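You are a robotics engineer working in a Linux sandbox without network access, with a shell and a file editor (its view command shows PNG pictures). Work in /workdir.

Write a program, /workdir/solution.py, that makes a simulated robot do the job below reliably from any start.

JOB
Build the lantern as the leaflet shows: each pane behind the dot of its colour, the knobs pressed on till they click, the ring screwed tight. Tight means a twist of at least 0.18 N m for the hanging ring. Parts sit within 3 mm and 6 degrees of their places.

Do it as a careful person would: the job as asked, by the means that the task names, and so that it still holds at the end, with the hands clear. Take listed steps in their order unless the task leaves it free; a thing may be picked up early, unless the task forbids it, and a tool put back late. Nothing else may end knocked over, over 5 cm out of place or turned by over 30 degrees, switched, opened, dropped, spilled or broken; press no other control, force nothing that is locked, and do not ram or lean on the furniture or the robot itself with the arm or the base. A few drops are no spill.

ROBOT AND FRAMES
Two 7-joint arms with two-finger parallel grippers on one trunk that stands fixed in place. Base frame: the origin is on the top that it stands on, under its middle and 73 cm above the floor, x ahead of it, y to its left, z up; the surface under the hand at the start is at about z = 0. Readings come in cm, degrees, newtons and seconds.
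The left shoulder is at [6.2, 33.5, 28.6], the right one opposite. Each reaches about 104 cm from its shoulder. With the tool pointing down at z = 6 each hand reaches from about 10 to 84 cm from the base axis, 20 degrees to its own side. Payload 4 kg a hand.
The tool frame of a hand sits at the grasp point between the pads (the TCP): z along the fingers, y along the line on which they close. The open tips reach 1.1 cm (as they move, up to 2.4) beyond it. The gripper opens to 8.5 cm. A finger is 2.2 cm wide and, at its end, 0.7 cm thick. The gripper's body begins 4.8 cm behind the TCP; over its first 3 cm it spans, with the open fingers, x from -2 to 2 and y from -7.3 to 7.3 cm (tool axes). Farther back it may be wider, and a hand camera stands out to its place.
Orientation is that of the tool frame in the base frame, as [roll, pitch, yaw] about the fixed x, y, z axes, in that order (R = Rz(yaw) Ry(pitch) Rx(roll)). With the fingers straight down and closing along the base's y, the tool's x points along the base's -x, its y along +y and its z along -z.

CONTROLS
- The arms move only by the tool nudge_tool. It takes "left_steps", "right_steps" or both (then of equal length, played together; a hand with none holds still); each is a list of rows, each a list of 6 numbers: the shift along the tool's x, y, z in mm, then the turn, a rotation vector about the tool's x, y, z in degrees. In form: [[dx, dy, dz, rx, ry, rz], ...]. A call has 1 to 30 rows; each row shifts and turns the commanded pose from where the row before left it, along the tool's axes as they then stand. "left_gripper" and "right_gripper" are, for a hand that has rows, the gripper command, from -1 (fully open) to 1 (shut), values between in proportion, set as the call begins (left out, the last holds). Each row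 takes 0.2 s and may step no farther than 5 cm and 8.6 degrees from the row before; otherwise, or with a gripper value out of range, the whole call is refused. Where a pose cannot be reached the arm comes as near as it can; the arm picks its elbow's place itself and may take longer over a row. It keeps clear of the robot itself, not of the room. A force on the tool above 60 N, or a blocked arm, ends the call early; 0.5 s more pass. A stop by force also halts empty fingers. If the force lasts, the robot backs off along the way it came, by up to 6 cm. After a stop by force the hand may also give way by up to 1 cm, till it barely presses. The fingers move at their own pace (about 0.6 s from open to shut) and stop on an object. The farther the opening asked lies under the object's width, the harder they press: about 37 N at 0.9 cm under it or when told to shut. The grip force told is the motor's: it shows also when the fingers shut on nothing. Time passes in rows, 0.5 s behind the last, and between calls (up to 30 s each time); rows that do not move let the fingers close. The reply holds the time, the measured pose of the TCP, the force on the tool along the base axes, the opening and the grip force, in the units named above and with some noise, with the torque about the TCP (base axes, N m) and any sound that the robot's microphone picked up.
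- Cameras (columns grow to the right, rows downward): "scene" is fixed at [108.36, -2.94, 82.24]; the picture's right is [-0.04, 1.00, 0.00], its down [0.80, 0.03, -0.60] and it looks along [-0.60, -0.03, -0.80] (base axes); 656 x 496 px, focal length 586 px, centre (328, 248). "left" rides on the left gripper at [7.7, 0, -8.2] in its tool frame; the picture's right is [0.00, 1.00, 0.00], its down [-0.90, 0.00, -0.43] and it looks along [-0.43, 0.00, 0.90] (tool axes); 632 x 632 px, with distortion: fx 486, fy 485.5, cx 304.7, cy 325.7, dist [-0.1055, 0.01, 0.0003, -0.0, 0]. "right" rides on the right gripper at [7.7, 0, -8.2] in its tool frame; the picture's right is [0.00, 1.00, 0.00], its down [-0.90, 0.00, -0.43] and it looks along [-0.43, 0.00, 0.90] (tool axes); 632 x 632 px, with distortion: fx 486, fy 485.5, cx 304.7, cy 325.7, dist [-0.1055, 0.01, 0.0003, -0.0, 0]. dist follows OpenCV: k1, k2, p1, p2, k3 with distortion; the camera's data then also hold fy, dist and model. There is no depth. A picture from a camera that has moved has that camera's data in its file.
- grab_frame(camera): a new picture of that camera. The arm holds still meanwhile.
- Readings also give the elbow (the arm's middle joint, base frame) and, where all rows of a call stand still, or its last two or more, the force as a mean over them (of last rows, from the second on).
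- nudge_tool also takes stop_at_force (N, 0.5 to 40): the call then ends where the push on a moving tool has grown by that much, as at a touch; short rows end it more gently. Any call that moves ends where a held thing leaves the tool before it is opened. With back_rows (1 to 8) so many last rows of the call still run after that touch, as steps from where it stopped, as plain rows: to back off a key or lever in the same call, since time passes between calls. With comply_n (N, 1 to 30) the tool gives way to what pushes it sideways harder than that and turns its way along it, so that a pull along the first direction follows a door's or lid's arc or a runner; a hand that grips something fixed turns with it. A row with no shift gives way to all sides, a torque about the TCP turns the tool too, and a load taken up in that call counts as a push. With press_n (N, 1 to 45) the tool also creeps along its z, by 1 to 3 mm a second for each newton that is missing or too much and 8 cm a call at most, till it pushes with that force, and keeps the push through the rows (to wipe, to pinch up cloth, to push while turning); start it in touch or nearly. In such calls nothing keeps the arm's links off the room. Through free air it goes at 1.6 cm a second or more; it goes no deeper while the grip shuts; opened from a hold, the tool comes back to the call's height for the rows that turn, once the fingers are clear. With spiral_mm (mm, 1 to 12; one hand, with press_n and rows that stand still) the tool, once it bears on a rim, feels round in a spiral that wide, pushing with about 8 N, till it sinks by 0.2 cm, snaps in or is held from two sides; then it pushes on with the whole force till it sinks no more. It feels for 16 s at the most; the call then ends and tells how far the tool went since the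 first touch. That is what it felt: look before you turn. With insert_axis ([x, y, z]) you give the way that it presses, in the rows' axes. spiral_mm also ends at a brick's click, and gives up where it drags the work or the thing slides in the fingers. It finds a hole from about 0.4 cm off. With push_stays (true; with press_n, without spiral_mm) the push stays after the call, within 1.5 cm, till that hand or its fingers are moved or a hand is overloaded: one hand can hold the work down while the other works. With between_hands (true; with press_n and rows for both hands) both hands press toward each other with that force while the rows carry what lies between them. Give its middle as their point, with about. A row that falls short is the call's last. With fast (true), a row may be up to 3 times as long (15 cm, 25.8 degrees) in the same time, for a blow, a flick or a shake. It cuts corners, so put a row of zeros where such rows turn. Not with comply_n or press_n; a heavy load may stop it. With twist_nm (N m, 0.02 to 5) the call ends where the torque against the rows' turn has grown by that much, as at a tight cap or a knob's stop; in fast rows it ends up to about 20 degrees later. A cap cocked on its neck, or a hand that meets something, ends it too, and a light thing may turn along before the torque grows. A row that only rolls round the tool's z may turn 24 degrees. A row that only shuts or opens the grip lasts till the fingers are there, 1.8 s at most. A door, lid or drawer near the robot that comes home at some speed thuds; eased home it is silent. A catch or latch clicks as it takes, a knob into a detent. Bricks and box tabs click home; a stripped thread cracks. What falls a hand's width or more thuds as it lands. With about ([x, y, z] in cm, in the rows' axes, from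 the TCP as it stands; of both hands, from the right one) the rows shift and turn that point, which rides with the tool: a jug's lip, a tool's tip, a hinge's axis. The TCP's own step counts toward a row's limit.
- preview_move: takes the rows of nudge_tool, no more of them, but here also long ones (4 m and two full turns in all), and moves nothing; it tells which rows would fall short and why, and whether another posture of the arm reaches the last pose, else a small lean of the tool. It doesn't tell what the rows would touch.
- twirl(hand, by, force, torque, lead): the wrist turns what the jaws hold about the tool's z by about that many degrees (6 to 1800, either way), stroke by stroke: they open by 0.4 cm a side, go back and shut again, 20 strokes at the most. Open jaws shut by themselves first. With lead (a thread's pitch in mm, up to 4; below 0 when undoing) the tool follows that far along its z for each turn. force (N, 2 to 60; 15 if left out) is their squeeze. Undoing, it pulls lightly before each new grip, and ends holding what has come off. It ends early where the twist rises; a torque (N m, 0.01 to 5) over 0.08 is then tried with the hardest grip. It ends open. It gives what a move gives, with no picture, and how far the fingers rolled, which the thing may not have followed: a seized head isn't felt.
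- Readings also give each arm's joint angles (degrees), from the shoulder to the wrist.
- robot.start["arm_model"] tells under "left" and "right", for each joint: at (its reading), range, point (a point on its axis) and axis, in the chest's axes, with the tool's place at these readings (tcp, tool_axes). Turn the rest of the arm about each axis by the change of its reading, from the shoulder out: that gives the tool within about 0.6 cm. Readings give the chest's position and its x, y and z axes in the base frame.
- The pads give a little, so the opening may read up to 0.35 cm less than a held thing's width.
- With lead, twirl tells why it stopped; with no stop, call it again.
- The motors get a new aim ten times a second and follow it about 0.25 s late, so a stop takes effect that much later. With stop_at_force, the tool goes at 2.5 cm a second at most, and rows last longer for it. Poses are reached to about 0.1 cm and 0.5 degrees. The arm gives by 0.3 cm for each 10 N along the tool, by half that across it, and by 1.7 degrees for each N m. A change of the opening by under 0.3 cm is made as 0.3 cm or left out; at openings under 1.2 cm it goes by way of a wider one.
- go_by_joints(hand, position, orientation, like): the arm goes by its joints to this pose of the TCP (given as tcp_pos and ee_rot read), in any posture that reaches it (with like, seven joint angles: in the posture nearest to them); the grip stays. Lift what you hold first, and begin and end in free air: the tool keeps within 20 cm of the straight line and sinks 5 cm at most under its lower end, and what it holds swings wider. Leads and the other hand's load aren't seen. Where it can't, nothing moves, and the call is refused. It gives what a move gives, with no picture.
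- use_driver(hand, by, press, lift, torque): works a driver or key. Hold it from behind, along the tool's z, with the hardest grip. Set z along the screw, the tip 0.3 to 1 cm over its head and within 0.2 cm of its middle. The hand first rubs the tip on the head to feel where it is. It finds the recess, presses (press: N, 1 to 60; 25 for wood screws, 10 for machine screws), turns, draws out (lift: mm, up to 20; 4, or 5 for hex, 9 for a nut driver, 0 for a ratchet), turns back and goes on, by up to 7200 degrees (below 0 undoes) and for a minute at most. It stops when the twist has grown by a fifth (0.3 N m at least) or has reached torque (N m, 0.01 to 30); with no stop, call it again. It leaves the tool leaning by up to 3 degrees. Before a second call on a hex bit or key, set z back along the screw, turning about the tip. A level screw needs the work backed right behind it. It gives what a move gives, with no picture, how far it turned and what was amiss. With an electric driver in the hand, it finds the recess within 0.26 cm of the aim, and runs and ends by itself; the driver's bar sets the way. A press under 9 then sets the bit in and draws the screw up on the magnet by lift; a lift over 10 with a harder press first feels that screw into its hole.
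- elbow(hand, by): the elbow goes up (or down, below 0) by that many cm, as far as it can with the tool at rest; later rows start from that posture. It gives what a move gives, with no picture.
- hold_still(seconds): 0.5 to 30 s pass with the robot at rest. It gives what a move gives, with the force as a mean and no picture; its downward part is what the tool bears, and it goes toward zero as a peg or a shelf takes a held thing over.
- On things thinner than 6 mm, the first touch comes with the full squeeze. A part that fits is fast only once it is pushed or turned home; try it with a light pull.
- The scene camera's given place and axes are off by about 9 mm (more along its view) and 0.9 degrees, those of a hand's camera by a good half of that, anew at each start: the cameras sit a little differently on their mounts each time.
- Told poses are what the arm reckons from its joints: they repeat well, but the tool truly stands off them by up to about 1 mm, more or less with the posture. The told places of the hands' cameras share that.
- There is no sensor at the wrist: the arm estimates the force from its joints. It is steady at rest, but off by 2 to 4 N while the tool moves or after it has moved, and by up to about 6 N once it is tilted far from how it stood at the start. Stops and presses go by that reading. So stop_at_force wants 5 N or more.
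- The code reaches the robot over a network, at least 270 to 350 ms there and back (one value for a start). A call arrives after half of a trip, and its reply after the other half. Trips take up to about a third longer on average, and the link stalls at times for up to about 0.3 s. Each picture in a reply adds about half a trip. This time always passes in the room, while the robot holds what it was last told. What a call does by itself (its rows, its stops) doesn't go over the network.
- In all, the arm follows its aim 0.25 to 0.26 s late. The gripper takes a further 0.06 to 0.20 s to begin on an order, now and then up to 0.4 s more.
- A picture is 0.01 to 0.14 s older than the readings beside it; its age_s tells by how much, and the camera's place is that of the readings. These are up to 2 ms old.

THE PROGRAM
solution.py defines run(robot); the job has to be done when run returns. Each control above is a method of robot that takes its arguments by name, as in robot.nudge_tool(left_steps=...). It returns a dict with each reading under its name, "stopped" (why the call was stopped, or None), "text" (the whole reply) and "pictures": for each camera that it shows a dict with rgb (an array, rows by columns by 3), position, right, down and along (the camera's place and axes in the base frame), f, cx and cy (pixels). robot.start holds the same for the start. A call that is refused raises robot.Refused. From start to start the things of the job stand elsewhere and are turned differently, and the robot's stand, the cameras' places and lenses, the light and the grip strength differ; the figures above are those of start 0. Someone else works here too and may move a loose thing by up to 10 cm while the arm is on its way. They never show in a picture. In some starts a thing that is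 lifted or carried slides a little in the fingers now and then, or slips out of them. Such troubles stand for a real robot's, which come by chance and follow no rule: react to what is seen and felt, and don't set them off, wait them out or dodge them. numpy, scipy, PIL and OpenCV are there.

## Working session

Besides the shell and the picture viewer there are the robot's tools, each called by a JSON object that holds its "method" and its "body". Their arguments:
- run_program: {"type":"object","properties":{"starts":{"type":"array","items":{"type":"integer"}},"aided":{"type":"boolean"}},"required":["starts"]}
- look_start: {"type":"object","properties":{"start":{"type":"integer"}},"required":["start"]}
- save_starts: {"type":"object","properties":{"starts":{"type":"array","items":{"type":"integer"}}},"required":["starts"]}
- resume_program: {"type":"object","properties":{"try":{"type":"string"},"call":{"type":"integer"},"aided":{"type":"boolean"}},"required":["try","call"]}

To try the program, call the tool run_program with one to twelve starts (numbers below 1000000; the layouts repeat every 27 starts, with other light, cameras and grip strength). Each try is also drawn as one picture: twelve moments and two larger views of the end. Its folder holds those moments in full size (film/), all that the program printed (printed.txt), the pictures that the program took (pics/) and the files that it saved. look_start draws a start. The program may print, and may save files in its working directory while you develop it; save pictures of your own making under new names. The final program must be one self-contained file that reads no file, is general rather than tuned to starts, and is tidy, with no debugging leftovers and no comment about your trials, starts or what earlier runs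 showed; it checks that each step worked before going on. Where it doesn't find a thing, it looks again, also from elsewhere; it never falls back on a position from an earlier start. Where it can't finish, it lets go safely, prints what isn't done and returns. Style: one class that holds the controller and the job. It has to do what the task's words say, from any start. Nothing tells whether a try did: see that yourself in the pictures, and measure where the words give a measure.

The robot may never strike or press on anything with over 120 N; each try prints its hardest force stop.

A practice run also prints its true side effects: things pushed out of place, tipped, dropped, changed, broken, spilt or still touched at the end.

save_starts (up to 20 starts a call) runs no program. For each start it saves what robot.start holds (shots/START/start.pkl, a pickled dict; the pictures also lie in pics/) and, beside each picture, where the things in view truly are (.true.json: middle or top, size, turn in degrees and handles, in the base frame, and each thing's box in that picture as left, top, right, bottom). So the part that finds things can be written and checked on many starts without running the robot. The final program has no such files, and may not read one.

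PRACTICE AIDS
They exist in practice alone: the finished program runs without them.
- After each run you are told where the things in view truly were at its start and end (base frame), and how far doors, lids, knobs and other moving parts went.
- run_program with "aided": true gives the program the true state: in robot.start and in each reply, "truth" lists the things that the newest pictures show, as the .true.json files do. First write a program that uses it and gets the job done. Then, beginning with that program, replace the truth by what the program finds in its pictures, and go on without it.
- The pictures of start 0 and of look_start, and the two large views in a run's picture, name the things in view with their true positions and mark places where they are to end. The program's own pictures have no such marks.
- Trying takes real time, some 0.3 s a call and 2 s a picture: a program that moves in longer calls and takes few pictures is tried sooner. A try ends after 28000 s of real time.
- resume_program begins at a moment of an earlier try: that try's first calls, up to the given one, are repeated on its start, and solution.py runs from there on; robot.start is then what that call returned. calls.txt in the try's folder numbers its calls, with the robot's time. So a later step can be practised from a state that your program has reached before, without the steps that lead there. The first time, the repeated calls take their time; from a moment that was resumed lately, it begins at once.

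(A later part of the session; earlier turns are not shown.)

```bash
cd /workdir && sed -n 560,1100p src/d_job.py
```

```text
                    placings[key] = self.placing(arm, part, hold, way, goals)
                if placings[key] and cost + placings[key][0] < (best.cost if best else math.inf):
                    best = SimpleNamespace(plain=plain, cost=cost + placings[key][0], hand=hand, way=way, hold=hold,
                                           goals=goals, pose=part.pose)
        return best

    def choose(self, part, seats):
        """A plan that takes a part to a seat, or else to the other hand or onto its foot, or else lays it
        within easier reach; or None. A plan that has failed three times gives way to the next."""
        hands, kind, lies = self.nearest_hands(part.pose[:3, 3]), part.kind, not stands(part.pose)
        options = [(seats, hand) for hand in hands]
        if lies and kind in PASSED_ON:
            options += [(self.meetings(hand, part), hand) for hand in hands]
        elif kind not in PANES.values():
            options += [(self.free_spots(hand, kind, part.pose, True), hand) for hand in hands]
        if lies:
            options += [(self.free_spots(hand, kind, part.pose, False), hand) for hand in hands]
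        poses = [part.pose, part.pose @ on_head(kind.top[2])] if lies and kind in PANES.values() else [part.pose]
        worn_out = len(part.tried) // 3
        for goals, hand in options:
            plans = [plan for part.pose in poses if (plan := goals and self.plan(part, goals, hand))]
            if plans and not worn_out:
                return min(plans, key=lambda plan: plan.cost)
            worn_out -= bool(plans)
        return None

    def meetings(self, giver, part):
        """Goals in free air, best low over bare table, where a hand can hold a part out to the other one.
        For a disc the hands face each other, which turns it over."""
        taker, way, points = self.arms[OTHER[giver]], part.kind.grips[0], self.obstacles(part)
        grasp = shift([0, 0, finger_reach(way.width) - way.cover]) @ turn(Y, 180) @ shift(-way.height * Z)
        hand, facing, goals = [(gripper(way.width + 1.6), np.eye(4))], part.kind in DISCS, []
        for x, y, z, yaw in itertools.product((35, 47, 59), (-14, 0, 14), (13, 22, 31, 37), (60, 90, 120)):
            side, point = heading(yaw * np.sign(taker.shoulder[1])), np.array([x, y, z], float)
            pose = pose_of(point, Z, side if facing else 1.1 * side + Z) @ shift(-way.height * Z)
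            giving = pose_of(pose[:3, 3], pose[:3, 0], side if facing else -pose[:3, 1])
            toll, spin = min((strain(taker, pose @ turn(Z, spin) @ inverse(grasp)), spin) for spin in (0, 180))
            onward = grasp @ turn(Z, spin)
            tools = [backed(tool, length) for tool in (pose @ inverse(onward), giving) for length in (0, 8)]
            if toll < math.inf and self.is_clear(tools, hand, points, 2.5) and self.is_clear(
                    [pose], [(part.kind, np.eye(4))], points, 2.5):
                toll += strain(taker, backed(tools[0], 5)) + z / 30 + 0.4 * (not self.table.bare[cells(point)])
                ease = min(strain(self.arms[giver], giving @ turn(Z, roll)) for roll in (0, 180))
                goals += [(toll + ease, seat(None, part.kind, pose @ half, toll=toll, onward=onward @ half))
                          for half in (turn(Z, 0), turn(Z, 180))]
        return [goal for cost, goal in sorted(goals, key=lambda found: found[0])[:12] if cost < math.inf]

    def ways_out(self, part):
        """The directions in which a part is free to slide, first those that lead to open table in easy reach."""
        points, inland, found = self.obstacles(part), ndimage.distance_transform_edt(self.table.top) * CELL, []
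        for along in map(heading, range(0, 360, 15)):
            path = [moved(part.pose, step * along) for step in np.linspace(0, SHOVE, 5)]
            gaps = [gap(part.kind, pose, points) for pose in path]
            heights = [headroom(part.kind, pose, self.table.heights) for pose in path]
            corners = carry(path[-1], part.kind.corners)
            free = min(gaps) > min(gaps[0] - 0.1, 0.4) and gaps[-1] > 0.4 and min(heights) > heights[0] - 0.25
            if free and (margin := inland[cells(corners + 1.5 * along)].min()) > 1.5:
                room = min(np.linalg.norm(points[:, None, :2] - corners[:, :2], axis=-1).min(), margin + 2, 7)
                room += min(self.table.space[cells(corners)].min(), 10)
                reach = min(np.linalg.norm((corners.mean(axis=0) - arm.shoulder)[:2]) for arm in self.arms.values())
                brushes = min(headroom(part.kind, pose, self.table.boards) for pose in path[2:]) < -0.3
                found.append((0.2 * abs(reach - 50) - room + 2 * brushes, along))
        return [along for _, along in sorted(found, key=lambda way: way[0])]

    def pushers(self, part, along):
        """The ways to set the shut fingers behind a part and push it: (cost, hand, tool pose)."""
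        points, corners, found = self.obstacles(part), carry(part.pose, part.kind.corners), []
        middle = corners.mean(axis=0)
        start = middle - (1.8 + np.max((middle - corners) @ along)) * along
        for hand, yaw, lean in itertools.product(HANDS, range(0, 360, 45), (0, 20, -20, 40, -40)):
            tool = backed(pose_of(start, heading(bearing(along) + yaw), -Z) @ turn(Y, lean), finger_reach(0))
            tool = raised(tool, corners[:, 2].min() + 0.12 - carry(tool, gripper(0).tips)[:, 2].min())
            path = [moved(tool, step * along) for step in np.linspace(0, SHOVE + 1.8, 4)]
            if min(gap(gripper(0), pose, points) for pose in path) > 0.3:
                arm = self.arms[hand]
                cost = self.pick_cost(arm, part, FINGER_TIP, tool, points) + strain(arm, path[-1])
                found.append((cost + abs(lean) / 30 + 0.5 * bool(yaw % 180), hand, tool))
        return [pusher for pusher in found if pusher[0] < math.inf]

    def free_spots(self, hand, kind, origin, upright):
        """Goals on bare table, within easy reach of a hand and away from bulky things: for a part to stand,
        or to lie as it did at its origin, but turned so that the hand can come at it aslant from its top."""
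        free, arm, points = self.table.bare.copy(), self.arms[hand], self.obstacles()
        free[cells(points)] = False
        free[(GRID[..., 0] < 18) | (np.abs(GRID[..., 1]) > 50)] = False
        room = ndimage.distance_transform_edt(free) * CELL
        reach = np.linalg.norm(GRID[..., :2] - arm.shoulder[:2], axis=-1)
        size = np.linalg.norm(np.ptp(kind.corners, axis=0)[:2 if upright else 3]) / 2
        merit = np.minimum(room, size + 7) - 0.2 * np.abs(reach - 52) - 100 * (room < size + 1)
        cramped = 3 * ramp(self.table.space, size + 9, size + 4)
        merit -= cramped + 0.05 * np.linalg.norm(GRID - origin[:3, 3], axis=-1)

        def awkwardness(pose):
            top = heading(bearing(pose[:3, 2]))
            tool = pose_of(pose[:3, 3] + 3 * Z, np.cross(Z, top), -top - Z)
            blocked = ramp(gap(gripper(4), tool, points), 1.5, 0) + (headroom(gripper(4), tool, self.table.heights) < 0)
            return min(strain(arm, tool) + 3 * blocked, 3)

        goals = []
        for _ in range(7 if upright else 3):
            point = GRID[np.unravel_index(np.argmax(merit), merit.shape)]
            if merit.max() < -50:
                break
            merit[np.linalg.norm(GRID - point, axis=-1) < 10] = -200
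            for pose in [np.eye(4)] if upright else spun(origin, 360, 30):
                corners = carry(pose, kind.corners)
                pose = moved(pose, point - [*corners.mean(axis=0)[:2], corners[:, 2].min()])
                toll = cramped[cells(point)] + (0.05 * len(goals) if upright else awkwardness(pose))
                goals.append(seat(None, kind, pose, toll=toll))
        return goals

    # ------------------------------------------------------------ handling

    def refine(self, part, views):
        """Corrects a loose part's pose from pictures, the last of which has to show it still there, and the
        same way up."""
        if views:
            kind, screens = part.kind, self.screens(part)
            pose, quality = fit_at_rest(views, kind, part.pose, screens)
            latest = agreement(views[-1:], kind, pose, with_holder(kind, pose, screens), 0.2)
            other_way_up = (kind.underside and len(views) > 1
                            and fit_at_rest(views, kind, pose @ on_head(kind.top[2]), screens)[1] > quality + 0.05)
            if min(quality, latest) < 0.4 or distance(pose, part.pose) > 1.5 or other_way_up:
                part.sure = False
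                raise RuntimeError('it is not where it was seen before')
            part.pose = nearest_alike(kind, pose, part.pose)
        return part.pose

    def take(self, part, plan):
        """Grasps a part after two more looks at it, and lifts it."""
        part.pose, tool = plan.pose, plan.pose @ inverse(plan.hold)
        part.tried.append((plan.way, tool))
        self.use(plan.hand)
        self.jaws(OPEN)
        across = [bearing(sign * tool[:3, 1]) for sign in (1, -1)]
        middle = carry(part.pose, part.kind.corners.mean(axis=0))
        views = self.look_at(middle, 30, (55, 65, 75)[part.tries % 3], across, part)
        self.travel(backed(self.refine(part, views) @ inverse(plan.hold), 5), width=plan.way.width + 1.6)
        part.origin = self.refine(part, views + [self.look()])
        self.clasp(part, plan.way, part.pose, plan.hold)
        self.move(moved(self.aimed, 3 * (part.pose[:3, 2] if stands(part.pose) else Z)), guarded=True)
        under_eaves = self.fitted(ROOF) and distance(part.origin, self.frame.pose) < 10
        if under_eaves:
            self.move(backed(self.aimed, 5), guarded=True)

    def clasp(self, part, way, pose, hold):
        """Takes hold of a part at a pose, from close by."""
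        tool = pose @ inverse(hold)
        self.check_reach(tool)
        self.move(backed(tool, 2.5), guarded=True)
        if trouble := self.grasp(way, tool):
            self.jaws(way.width + 1.6)
            self.move(backed(self.aimed, 3))
            raise RuntimeError(trouble)
        hold = inverse(self.tool) @ pose
        hold[1, 3] -= carry(hold, way.height * Z)[1]
        self.loads[self.hand] = SimpleNamespace(part=part, hold=hold, way=way, width=self.width)

    def grasp(self, way, tool):
        """Brings the fingers round a part and shuts them; returns what went wrong, if anything did."""
        if self.feel(tool) or way.low and self.feel(raised(tool, -0.6), pace=0.1):
            if (tool[:3, 3] - self.tool[:3, 3]) @ tool[:3, 2] > 0.3:
                return 'the fingers met something'
            self.move(raised(self.aimed, 0.03 + finger_reach(way.width) - finger_reach(self.width)))
        self.jaws(way.width - 1.0)
        return None if max(way.width - 0.5, 0.12) < self.width < way.width + 0.35 else 'the fingers missed it'

    def shove(self, part):
        """Pushes a part that cannot be grasped where it lies a little way, with the shut finger tips."""
        part.sure, part.tried = False, []
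        if part.kind.holder and stands(part.pose):
            raise RuntimeError('it cannot be grasped')
        for along in self.ways_out(part):
            if pushers := self.pushers(part, along):
                _, hand, tool = min(pushers, key=lambda pusher: pusher[0])
                self.use(hand)
                self.travel(backed(tool, 2.5), width=0)
                if self.feel(tool, pace=0.25):
                    self.move(raised(self.aimed, 0.15))
                self.feel(moved(self.aimed, (SHOVE + 1.8) * along), 9)
                self.move(moved(self.aimed, 3 * Z - along))
                part.pose = moved(part.pose, SHOVE * along)
                return
        raise RuntimeError('it can neither be grasped nor pushed')

    def release(self, retreat=3):
        """Opens the fingers a little and draws the hand back."""
        load = self.loads.pop(self.hand)
        load.part.pose = self.tool @ load.hold
        self.jaws(max(load.width + 0.7, 1.3))
        self.move(backed(self.aimed, retreat))

    def best_place(self, goals):
        """The goal that suits the load best, and the load's pose there."""
        best = self.placing(self.arm, self.load.part, self.load.hold, self.load.way, goals)
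        if not best:
            raise RuntimeError('no place for it can be reached')
        return best[1:]

    def hand_over(self, goals):
        """Holds the load out in the air, where the other hand takes it by its top."""
        part, giver = self.load.part, self.hand
        goal, pose = self.best_place(goals)
        self.travel(pose @ inverse(self.load.hold))
        self.check_hold(self.look())
        way, pose = part.kind.grips[0], nearest_alike(part.kind, self.tool @ self.load.hold, goal.pose)
        self.use(OTHER[giver])
        self.travel(backed(pose @ inverse(goal.onward), 5), width=way.width + 1.6)
        seen, quality = fit([self.look()], part.kind, pose, (0.1, 0.1, 0.1, 1, 1, 1), self.screens(part), reach=0.5)
        self.clasp(part, way, seen if quality > 0.4 else pose, goal.onward)
        self.use(giver)
        self.release(8)
        self.use(OTHER[giver])

    def set_down(self, goals):
        """Puts the load on a spot of the table."""
        part = self.load.part
        (goal, pose), part.goal = self.best_place(goals), None
        self.travel(raised(pose @ inverse(self.load.hold), goal.depth + 1))
        self.check_hold(self.look())
        tool = pose @ inverse(self.load.hold)
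        self.approach(raised(tool, goal.depth + 0.3))
        if self.slide_on(goal, tool) > 1.5 and part.kind.holder is HOLDER:
            raise RuntimeError('it does not go into its holder')
        self.release()
        part.pose = pose

    def lookout(self, hover):
        """A pose near one over the lantern from which the camera sees the lantern past the load."""
        poses = [moved(hover, height * Z - back * hover[:3, 0] * [1, 1, 0])
                 for height in (4, 9, 14) for back in (6, 3, 9, 0, -1.5, -3, 1.5)]
        landmark = (self.fitted(ROOF) or [self.frame])[0]
        return max([pose for pose in poses if strain(self.arm, pose) < math.inf] + [hover],
                   key=lambda pose: min(self.shown(landmark, pose), 0.3))

    def aim(self, goals):
        """Brings the load just over one of the seats; returns the tool's pose on that seat."""
        part = self.load.part
        for _ in range(4):
            goal, pose = self.best_place(goals)
            part.goal, self.clicked = goal, False
            spin, before = inverse(self.place_of(goal)) @ pose, self.frame.pose
            hover = raised(pose @ inverse(self.load.hold), self.hover_height(goal))
            views = []
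            self.travel(self.lookout(hover))
            for height in (goal.depth + 1.0, goal.depth + 0.3):
                views.append(self.look())
                self.check_hold(views[-1])
                if not self.track(views):
                    self.find_lantern()
                    break
                if distance(before, self.frame.pose) > 1.5 or angle(before[:3, 0], self.frame.pose[:3, 0]) > 5:
                    break
                tool = self.place_of(goal) @ spin @ inverse(self.load.hold)
                if len(views) == 1:
                    self.move(raised(tool, self.hover_height(goal)), guarded=True)
                self.approach(raised(tool, height))
            else:
                return tool
        raise RuntimeError('the lantern does not stay put')

    def approach(self, tool):
        """Lowers the load to just over its place; if it hangs lower than it seemed, it is eased off again."""
        if self.feel(tool, 10, 1.5):
            self.move(raised(self.aimed, 0.6))

    def slide_on(self, goal, tool):
        """Lowers the load onto its seat, feeling round if it lands on a rim; returns how far it stays above it."""
        end = goal.host and self.load.way.early or -0.4
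        self.feel(raised(tool, end), pace=0.25 if goal.depth < 5 else 0.45)
        if (self.tool - tool)[2, 3] > min(goal.caught, goal.depth - 0.13) and self.holding():
            self.press(8, spiral_mm=3)
            self.aimed = self.tool
            self.feel(raised(self.aimed, (tool - self.aimed)[2, 3] + end), pace=0.25)
        if not self.holding():
            raise RuntimeError('it has slipped out of the fingers')
        return (self.tool - tool)[2, 3]

    def press(self, force, rows=(STILL,) * 5, **options):
        """Presses straight down with a force while rows play; returns why they stopped early, if they did."""
        return self.play(list(rows), press_n=force, insert_axis=(-self.tool[2, :3]).tolist(), **options)

    def lift_off(self):
        """Takes the hand up from what it has pressed on, which lets it find its commanded pose again."""
        self.play(rows_between(self.tool, raised(self.tool, 5), 2.0))
        self.aimed = self.tool

    # ------------------------------------------------------------ fastening

    def push_home(self, part, forces):
        """Presses on a part's top with the shut finger tips, harder and harder until it clicks; returns
        how high above its seat they leave it."""
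        top, points = carry(part.pose, part.kind.top), self.obstacles(part)
        home = carry(self.place_of(part.goal), part.kind.top)[2]
        options, travel = [], max(0.0, top[2] - home) + 0.4
        for hand, yaw, lean in itertools.product(HANDS, range(0, 360, 30), (0, 10, -10, 20, -20)):
            tool = backed(pose_of(top, heading(yaw), -Z) @ turn(Y, lean), finger_reach(0))
            room = gap(gripper(0), raised(tool, -travel), points)
            if room > 0.1:
                cost = max(strain(self.arms[hand], raised(tool, height)) for height in (0, 6)) + abs(lean) / 15
                swing = angle(tool[:3, 0], self.tool[:3, 0]) / 200 if hand == self.hand else 1.5
                options.append((cost + swing + float(ramp(room, 1.5, 0.0)), hand, tool))
        cost, hand, tool = min(options, key=lambda option: option[0], default=(math.inf, None, None))
        if cost == math.inf:
            raise RuntimeError('its top cannot be reached')
        self.use(hand)
        self.travel(raised(tool, 2), width=0)
        self.feel(raised(tool, -travel), pace=0.25)
        for force in forces:
            self.press_straight(force)
        height = carry(self.tool, gripper(0).tips)[:, 2].min() - home
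        self.lift_off()
        return height

    def press_straight(self, force):
        """Presses down until something clicks. The arm bends under the load, so the hand steps aside from
        whatever pushes it sideways."""
        rows = [STILL] * 4
        for _ in range(5):
            if not self.clicked:
                self.press(force, rows)
                aside = heading(bearing(self.reading[f'{self.hand}_ft_force'])) @ self.tool[:3, :3]
                rows = [(1.5 * aside).tolist() + STILL[3:]] + [STILL] * 3

    def twist_borne(self):
        """Turns the ring on by small steps; returns by how much the torque drops when the jaws let it go."""
        def torque():
            self.call('hold_still', seconds=0.5)
            return self.reading[f'{self.hand}_wrist_torque'][2]

        self.jaws(4.0)
        slack = torque()
        self.jaws(0)
        for _ in range(6):
            self.press(6, rolls(2.5, 2.5))
            if (loaded := torque()) > slack + 0.36:
                break
        self.jaws(4.0)
        return loaded - torque()

    def screw_tight(self):
        """Screws the held ring down, half a turn at a time, until it bears the twist asked for."""
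        load, level = self.loads.pop(self.hand), self.tool[2, 3]
        self.press(6, rolls(WOUND - self.arm.spin * self.joints[6], 6), twist_nm=0.8)
        for _ in range(30):
            if self.arm.spin * self.joints[6] > WOUND - 20:
                level -= 0.05
                self.jaws(4.0)
                self.play([[0, 0, -10 * max(0.0, level - 0.6 - self.tool[2, 3]), 0, 0, 0]] + rolls(-180, 15))
            self.jaws(0)
            if self.width < 0.3:
                self.jaws(4.0)
                self.lift_off()
                raise RuntimeError('it has not caught the thread')
            stopped = self.press(6, rolls(WOUND - self.arm.spin * self.joints[6], 6.5), twist_nm=0.4)
            if stopped and self.twist_borne() > 0.24 and self.twist_borne() > 0.24:
                break
        else:
            self.doubts.append('the ring did not get tight')
        load.part.pose = self.tool @ load.hold
        self.jaws(4.0)
        self.lift_off()

    def sits(self, part, views):
        """Finds a part on or over its seat, if it shows there; tells whether it sits right. It takes more
        than one picture to tell how high it is."""
        self.track(views or [self.look()])
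        place = shift(self.place_of(part.goal)[:3, 3]) @ turn(Z, bearing(part.pose[:3, 0]))
        heights = np.arange(0, part.goal.depth + 0.3, 0.6) if len(views) > 1 else [0]
        slack = (0.3, 0.3, 0.5, 5, 5, 5) if len(views) > 1 else (0.2, 0.2, 0.05, 2, 2, 3)
        pose, quality = max((fit(views, part.kind, raised(place, height), slack, self.screens(part), reach=0.4)
                             for height in heights if views), key=lambda found: found[1], default=(None, 0.0))
        part.sure = quality > 0.35
        if part.sure:
            part.pose = pose
        return part.sure and distance(pose, place) < 0.35 and tilt(pose) < min(6, 30 / part.kind.top[2])

    def inspect(self, part):
        """Looks from several sides whether a part sits on its seat."""
        top = carry(self.place_of(part.goal), part.kind.top)
        return self.sits(part, self.look_round(top, 27, 50, (60, -60), part))

    def wick_shows(self, candle):
        """Looks for the wick on a seated candle: from where the hand is, then from other sides."""
        top = carry(candle.pose, CANDLE.top)
        return (wick_contrast([self.look()], candle.pose) > 0.05
                or wick_contrast(self.look_round(top, 22, 50, (90, 0, -90), candle), candle.pose) > 0.12)

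    def secure(self, part, felt_home):
        """Checks a part that was let go on its seat, and presses it home where that is needed. A disc whose
        rim stays as high above the seat as its top stands out is upside down."""
        sits = felt_home and self.sits(part, [self.look()]) or self.inspect(part)
        if part.sure and part.kind is KNOB:
            for _ in range(2):
                if not self.clicked:
                    self.push_home(part, (24, 34, 44))
                    sits = self.clicked or self.inspect(part)
            if sits and not self.clicked:
                self.doubts.append('a knob did not click')
        elif part.sure and not sits and part.kind in (CANDLE, *PANES.values()):
            felt_home = abs(self.push_home(part, (18,))) < 0.2
            sits = self.inspect(part) or felt_home and part.sure and distance(part.pose, self.place_of(part.goal)) < 0.6
        place = self.place_of(part.goal)
        if not sits and part.sure and part.kind in (CANDLE, KNOB, RING) and distance(part.pose, place) < 0.6:
            self.doubts.append(f'the {part.kind.name} may not be quite home')
        elif not sits:
            part.goal = None
            if part.sure and part.kind in DISCS and distance(part.pose, raised(place, 0.75)) < 0.42:
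                part.pose = place @ on_head(part.kind.top[2])
            raise RuntimeError('it does not sit right')
        if part.kind is CANDLE and not self.wick_shows(part):
            self.doubts.append('no wick shows on the candle')
        part.seat = part.goal
        part.pose = moved(place, (part.pose - place)[:3, 3] * [1, 1, 0]) if part.kind is CANDLESTICK else place

    # ------------------------------------------------------------ the steps

    def deliver(self, part, seats):
        """Takes a part to one of the seats and lets it go there, or moves it so that the next try can;
        tells whether it was felt to go all the way down."""
        if not part.sure:
            self.search(part)
        if part.kind in (KNOB, CANDLE) and not stands(part.pose):
            self.tell_ends(part)
        plan = len(part.tried) < 6 and self.choose(part, seats)
        if not plan:
            self.shove(part)
            return False
        self.take(part, plan)
        if plan.goals[0].onward is not None:
            self.hand_over(plan.goals)
        elif plan.goals is not seats:
            self.set_down(plan.goals)
            part.tried = []
            return False
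        for aside in (0, 0, 0.5, -0.5, 0.9, -0.9) if part.kind in PANES.values() else (0, 0, 0, 0):
            tool = self.aim(seats)
            if aside:
                tool = moved(tool, aside * self.place_of(part.goal)[:3, 0])
                self.move(moved(self.aimed, (tool - self.aimed)[:3, 3] * [1, 1, 0]), guarded=True)
            short = self.slide_on(part.goal, tool)
            if short < part.goal.caught:
                if part.kind is RING:
                    self.screw_tight()
                else:
                    self.release()
                return short < 0.35 or part.kind in (KNOB, RING)
            self.move(raised(self.aimed, 2))
        raise RuntimeError('it does not go onto its seat')

    def install(self, part, step):
        """One try at fitting a part; one that was last over its seat is looked for there."""
        self.update_floor()
        if not self.frame.sure:
            self.find_lantern()
        felt_home = not part.goal and self.deliver(part, self.seats_for(part, step))
        if part.goal:
            self.secure(part, felt_home)

    def refuges(self, part):
        """Where a held part may be put down: where it came from, in an empty holder or on a free spot."""
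        kind, loose = part.kind, [other.pose for other in self.parts if other is not part and other.pose is not None]
        if kind.holder is HOLDER:
            upright = [seat(None, kind, pose, toll=0.3) for pose in self.holders
                       if all(distance(pose, other) > 2 for other in loose)]
        else:
            upright = self.free_spots(self.hand, kind, part.origin, True)
        lying = [] if stands(part.origin) else self.free_spots(self.hand, kind, part.origin, False)
        return [seat(None, kind, part.origin)] + upright + lying

    def lay_aside(self):
        """Lowers the load as it is held until it touches the table at a free spot."""
        part = self.load.part
        for spot in self.free_spots(self.hand, part.kind, shift(part.pose[:3, 3]) @ turn(X, 90), False):
            tool = moved(self.aimed, (spot.pose - part.pose)[:3, 3] * [1, 1, 0])
            if strain(self.arm, tool) < math.inf:
                return self.travel(tool)

    def let_go(self):
        """Leaves the fingers empty: a part that is still in them is put back, or on a free spot."""
        for hand in list(self.loads):
            self.use(hand)
            part = self.load.part
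            for _ in range(2):
                if self.holding():
                    self.attempt(part.kind.name, self.set_down, self.refuges(part))
            if self.holding():
                self.attempt(part.kind.name, self.lay_aside)
                self.feel(raised(self.aimed, -60), pace=1.0)
                part.sure, part.goal = False, None
                self.release()
            elif self.load:
                part.pose, part.sure = self.tool @ self.loads.pop(hand).hold, False
                if part.goal and np.linalg.norm((part.pose - self.place_of(part.goal))[:2, 3]) > 2.5:
                    part.goal = None

    def seats_for(self, part, step):
        taken = [id(other.goal) for other in self.parts if other is not part]
        return [place for place in SEATS if place.step == step and place.kind is part.kind and id(place) not in taken]

    def turn_of(self, part):
        """The order within a step: parts that lie go first, then the nearest; troublesome ones wait."""
        if part.pose is None:
            return True, part.tries // 3, True, math.inf
        reach = min(np.linalg.norm(arm.shoulder - part.pose[:3, 3]) for arm in self.arms.values())
        return not part.goal, part.tries // 3, stands(part.pose), reach

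    def attempt(self, subject, action, *arguments):
        """Carries out an action; tells whether it ran to its end, and prints why if it did not."""
        try:
            action(*arguments)
        except Exception as trouble:
            print(f'{subject}: {trouble}')
            return False
        return True

    def build(self):
        """Fits the parts step by step, as far as that can be done."""
        for step in sorted({place.step for place in SEATS}):
            while waiting := [part for part in self.parts if not part.seat and self.seats_for(part, step)]:
                part = min(waiting, key=self.turn_of)
                part.tries += 1
                if part.tries > ATTEMPTS or part.misses >= SEARCHES:
                    return
                if not self.attempt(part.kind.name, self.install, part, step):
                    self.attempt('letting go', self.let_go)

    def run(self):
        if any(self.attempt('survey', self.survey) for _ in range(3)):
            self.build()
        self.attempt('standing back', self.park)
        missing = [part.kind.name for part in self.parts if not part.seat] if self.parts else ['all parts']
        for doubt in self.doubts:
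            print(f'Not sure: {doubt}.')
        print(f'Not fitted: {", ".join(missing)}.' if missing else 'All parts are fitted.')


def run(robot):
    LanternBuilder(robot).run()
```

```bash
cd /workdir && cat dev/debug.py; for i in 4 5 6; do echo "--- x$i"; cat dev/x$i.py; done
```

```text
# ================================================================ DEV ONLY
import pickle, time, traceback, base64, zlib
KINDS = {k.name: k for k in [FRAME, ROOFED_FRAME, CANDLESTICK, PAN, CANDLE, ROOF, KNOB, CROWN, HOOD, RING, *PANES.values()]}
def desc(T): return 'None' if T is None else f"({T[0,3]:.2f} {T[1,3]:.2f} {T[2,3]:.2f} tilt {tilt(T):.1f} yaw {bearing(T[:3,0]):.1f} ax {bearing(T[:3,2]):.0f})"
DBG = SimpleNamespace(n=0, depth=0, fits=[], views={}, b=None, t0=time.time(), quiet=0)
_print = print
LOGF = open('log.txt', 'w')
def say(*a): _print(f'[{DBG.n}]' + ' ' * DBG.depth, *a, flush=True, file=LOGF)
def print(*a):
    say('PRINT', *a)
    if 'Trace' in str(a[0]): _print(f'[{DBG.n}]', a[0][-600:])
    elif not QUIET or str(a[0]).startswith(('Not', 'All', 'FAILED')): _print(f'[{DBG.n}]', str(a[0])[:80])
QUIET = False
def pack_screens(ss): return [(s.name if hasattr(s, 'name') else 'holder' if s is HOLDER else None, p) for s, p in ss]
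_fit = fit
def fit(views, kind, pose, slack, screens, hinge=None, reach=0.7):
    r = _fit(views, kind, pose, slack, screens, hinge, reach); axes = np.eye(3) if hinge is None else hinge[:3, :3]
    DBG.fits.append(dict(n=DBG.n, views=[(v.n, v.camera) for v in views], kind=kind.name, pose=pose, slack=slack, screens=pack_screens(screens), hinge=hinge, reach=reach, out=r[0], q=r[1]))
    if not DBG.quiet:
        o, a = difference(pose, r[0])
        say(f'fit#{len(DBG.fits)-1} {kind.name} v{[v.n for v in views]} q {r[1]:.2f} d {(o @ axes).round(2)} {(a @ axes).round(1)} -> {desc(r[0])}')
    return r
class Spy:
    def __init__(s, robot): s.r = robot; s.start = robot.start; s.Refused = robot.Refused
    def __getattr__(s, k):
        def f(**a):
            try: r = getattr(s.r, k)(**a)
            except s.Refused as e: say('REFUSED', k, str(e)[:150]); raise
            DBG.n += 1
            b = DBG.b
            if k != 'grab_frame' and b.hand and (r['stopped'] or DBG.verbose):
                h = b.hand
                say(k, {x: y for x, y in a.items() if not x.endswith('steps') and x not in ('like', 'position', 'orientation')}, 't', r['time_s'], r[h + '_tcp_pos'], r[h + '_ee_rot'], 'F', r[h + '_ft_force'], 'T', r[h + '_wrist_torque'], 'w', r[h + '_grip_width'], (r['stopped'] or '').replace('the force on the tool changed by as much as was asked', 'FORCE').split('; the commanded pose now lies')[0][:250])
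            if k != 'grab_frame':
                extra = [l for l in r['text'].split('\n') if l and not l.startswith(('time_s', 'left_', 'right_', 'chest', 'stopped', 'truth', 'left joints', 'right joints', 'hardest press', 'stops so far'))]
                if extra: say('TEXT', ' | '.join(extra)[:400])
            return r
        return f
def _wrap(name, quiet=False):
    g = getattr(LanternBuilder, name)
    def f(self, *a, **k):
        tag = ' '.join(x.kind.name for x in a if hasattr(x, 'kind'))
        if name == 'install': checkpoint(self, tag)
        n0 = len(DBG.fits); t = time.process_time(); DBG.depth += 1; DBG.quiet += quiet
        try: r = g(self, *a, **k)
        finally: DBG.depth -= 1; DBG.quiet -= quiet
        x = ''
        if name in ('spot', 'sits'): x = f'{r} {desc(a[0].pose)} q {max([f["q"] for f in DBG.fits[n0:] if f["kind"] == a[0].kind.name], default=0):.2f}'
        if name == 'sits': x += f' views {len(a[1])} off {(a[0].pose - self.place_of(a[0].goal))[:3, 3].round(2)}'
        if name == 'twist_borne': x = f'{r:.2f}'
        if name == 'push_home': x = f'clicked {self.clicked}'
        if name == 'plan': x = r and f'cost {r.cost:.2f} {r.hand} h {r.way.height} hold {r.hold[:3, 3].round(2)} axis {r.hold[:3, 2].round(2)}'
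        if name == 'calibrate': x = f'{self.hand} {np.round(np.concatenate(difference(np.eye(4), self.mounts[self.hand])), 2)} {desc(self.frame.pose)}'
        if name == 'sight_frame': x = f'{desc(r[0])} {r[1]:.2f}'
        if name == 'slide_on': x = f'short {(self.tool[:3, 3] - a[1][:3, 3]).round(2)}'
        if name == 'set_down': x = ''
        if name in ('take', 'clasp', 'hand_over'): x = f'width {self.width} hold {self.load.hold[:3, 3].round(2)}'
        if name in ('track', 'check_hold'): x = r
        say(f'= {name} {tag} {x} [{time.process_time() - t:.1f}s cpu, sim {self.reading["time_s"]}, real {time.time() - DBG.t0:.0f}]')
        return r
    setattr(LanternBuilder, name, f)
for _n in ('spot', 'calibrate', 'find_frame'): _wrap(_n, True)
for _n in ('plan', 'take', 'slide_on', 'sits', 'install', 'set_down', 'search', 'let_go', 'find_lantern', 'survey', 'aim', 'twist_borne', 'push_home', 'screw_tight', 'shove', 'hand_over', 'clasp'): _wrap(_n)
_attempt = LanternBuilder.attempt
def attempt(self, subject, action, *a):
    def g(*a):
        try: action(*a)
        except RuntimeError: raise
        except Exception: print(traceback.format_exc()); raise
    return _attempt(self, subject, g, *a)
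LanternBuilder.attempt = attempt
_look = LanternBuilder.look
def look(self, camera=None):
    v = _look(self, camera); v.n = DBG.n
    DBG.views[v.n] = {**{k: x for k, x in vars(v).items() if k not in ('rgb', 'maps', 'screens')}, 'tool': self.tool, 'width': self.width}
    return v
LanternBuilder.look = look
def state_of(b):
    def thing(p): return {**vars(p), 'tried': [([id(g) for g in p.kind.grips].index(id(w)), t) for w, t in getattr(p, 'tried', [])], 'kind': p.kind.name, **{k: next((i for i, s in enumerate(SEATS) if s is getattr(p, k, None)), None) for k in ('seat', 'goal')}}
    d = {k: v for k, v in vars(b).items() if k not in ('robot', 'reading', 'frame', 'parts', 'load', 'loads', 'survey')}
    return dict(d=d, frame=thing(b.frame), parts=[thing(p) for p in b.parts], n=DBG.n)
def restore(b, st):
    def thing(d): return SimpleNamespace(**{'origin': None, 'sure': True, 'misses': 0, **d, 'tried': [(KINDS[d['kind']].grips[t[0]], t[1]) for t in d.get('tried', []) if isinstance(t, tuple)], 'kind': KINDS[d['kind']], **{k: None if d[k] is None else SEATS[d[k]] for k in ('seat', 'goal')}})
    vars(b).update(st['d']); b.frame = thing(st['frame']); b.parts = [thing(p) for p in st['parts']]; b.loads = {}
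    if not hasattr(b, 'tints'): b.tints = {c: TABLE_TINT / g for c, g in b.gains.items()}
    for a in b.arms.values(): a.columns = np.vstack([COLUMN + a.points[0] * [1, side, 0] for side in (1, -1)])
def checkpoint(b, tag):
    say('CHECKPOINT', tag)
    open(f'state_{DBG.n}.z', 'wb').write(zlib.compress(pickle.dumps(state_of(b))))
def run(robot):
    DBG.verbose = VERBOSE
    if STATE:
        st = pickle.loads(zlib.decompress(base64.b64decode(STATE)))
        b = LanternBuilder.__new__(LanternBuilder); b.robot, b.reading = Spy(robot), robot.start; restore(b, st); DBG.n = st['n']
        b.survey = lambda: None
    else:
        b = LanternBuilder(Spy(robot))
    DBG.b = b
    try:
        EXPERIMENT(b) if EXPERIMENT else b.run()
    except Exception:
        print(traceback.format_exc())
    finally:
        pickle.dump(dict(fits=DBG.fits, views=DBG.views, table=b.table), open('log.pkl', 'wb'))
EXPERIMENT = None
np.set_printoptions(suppress=True)
--- x4
QUIET = True
_take = LanternBuilder.take
def take(self, part, plan):
    _take(self, part, plan)
    if any(part is p for p in DROPS):
        DROPS[:] = [p for p in DROPS if p is not part]
        goal = moved(self.aimed, [*RNG.uniform(-1.5, 1.5, 2), RNG.uniform(4, 10)])
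        if strain(self.arm, goal) == math.inf: goal = raised(self.aimed, 4)
        self.move(between(self.aimed, goal, 0.5))
        self.play(rows_between(self.aimed, goal, 1.2), **{f'{self.hand}_gripper': float(1 - 2 * min(self.width + 0.7, 8.5) / OPEN)})
        self.aimed = self.tool
        self.jaws(0)
        raise RuntimeError(f'TEST DROP from {desc(self.tool @ self.load.hold)}')
LanternBuilder.take = take
def build(self):
    global DROPS, RNG
    RNG = np.random.default_rng(int(abs(self.frame.pose[0, 3] * 1000)))
    DROPS = [p for p in self.parts if RNG.random() < {'pane': 0.3, 'knob': 0.2, 'candlestick': 0.8, 'pan': 0.8, 'candle': 0.8}.get(p.kind.name.split()[-1], 0.5)]
    for step in range(2, 11):
        while waiting := [part for part in self.parts if not part.seat and self.seats_for(part, step) and part.tries < 8]:
            part = min(waiting, key=self.turn_of)
            if not self.fitted(self.seats_for(part, step)[0].host): break
            part.tries += 1
            if not self.attempt(part.kind.name, self.install, part, step):
                self.attempt('letting go', self.let_go)
            if part.tries == 8 and not part.seat: print(f'FAILED {part.kind.name}')
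LanternBuilder.build = build
--- x5
QUIET = False
def ring_once(self, part):
    self.update_floor()
    if not part.sure: self.search(part)
    if stands(part.pose): return
    plan = next(p for h in self.nearest_hands(part.pose[:3, 3]) if (g := self.meetings(h, part)) and (p := self.plan(part, g, h)))
    self.take(part, plan); self.hand_over(plan.goals)
    self.set_down(self.free_spots(self.hand, RING, part.pose, True))
    self.look()
    print('RING DONE', desc(part.pose))
def drop(self, part, rng):
    self.update_floor()
    self.take(part, self.choose(part, self.seats_for(part, 5)))
    spot = self.free_spots(self.hand, part.kind, turn(Z, rng.uniform(0, 360)) @ turn(X, 90), False)[0]
    middle = carry(spot.pose, 6 * Z)
    goal = shift(middle + 17 * Z) @ turn(Z, bearing(middle - self.arm.shoulder)) @ turn(Y, 180)
    goal = min((goal @ turn(Z, r) @ turn(X, 12) for r in rng.uniform(0, 360, 4)), key=lambda g: strain(self.arm, g))
    self.travel(goal)
    self.jaws(3); self.jaws(0)
    raise RuntimeError(f'TEST DROP from {desc(self.tool @ self.load.hold)}')
def build(self):
    rng = np.random.default_rng(int(abs(self.frame.pose[0, 3] * 1000)))
    part = next(p for p in self.parts if p.kind is RING)
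    for i in range(4):
        part.tries += 1
        if self.attempt('ring', ring_once, self, part): break
        self.attempt('letting go', self.let_go)
    panes = [p for p in self.parts if 'pane' in p.kind.name]
    for part in (panes[i] for i in rng.permutation(8)[:2]):
        self.attempt('drop', drop, self, part, rng); self.attempt('letting go', self.let_go)
        while not part.seat and part.tries < 5:
            part.tries += 1
            if not self.attempt(part.kind.name, self.install, part, 5): self.attempt('letting go', self.let_go)
        print('PANE', part.kind.name, bool(part.seat), part.tries)
    self.parts = [p for p in self.parts if p.seat]
LanternBuilder.build = build
--- x6
QUIET = False
def spoil(self, part):
    self.update_floor()
    if not part.sure: self.search(part)
    flip = on_head({'drip pan': 1.1, 'crown': 1.0, 'smoke hood': 0.6}[part.kind.name])
    plan = next(p for h in self.nearest_hands(part.pose[:3, 3]) if (p := self.plan(part, self.free_spots(h, part.kind, part.pose, True), h)))
    self.take(part, plan)
    self.load.hold = self.load.hold @ flip
    keep = self.check_hold; self.check_hold = lambda view: None
    try:
        self.hand_over(self.meetings(self.hand, part))
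        self.set_down(self.free_spots(self.hand, part.kind, part.pose, True))
    finally:
        del self.check_hold
    print('SPOILED', part.kind.name, desc(part.pose))
def build(self):
    for step in (2, 3, 6, 8, 9):
        while waiting := [part for part in self.parts if not part.seat and self.seats_for(part, step) and part.tries < 8]:
            part = min(waiting, key=self.turn_of)
            if not self.fitted(self.seats_for(part, step)[0].host): break
            if part.kind in DISCS and not part.tries:
                for i in range(2):
                    if self.attempt('spoil', spoil, self, part): break
                    self.attempt('letting go', self.let_go)
                part.sure, part.tried = False, []
            part.tries += 1
            if not self.attempt(part.kind.name, self.install, part, step):
                self.attempt('letting go', self.let_go)
            if part.tries == 8 and not part.seat: print(f'FAILED {part.kind.name}')
    self.parts = [p for p in self.parts if p.seat or p.kind in DISCS]
LanternBuilder.build = build
```

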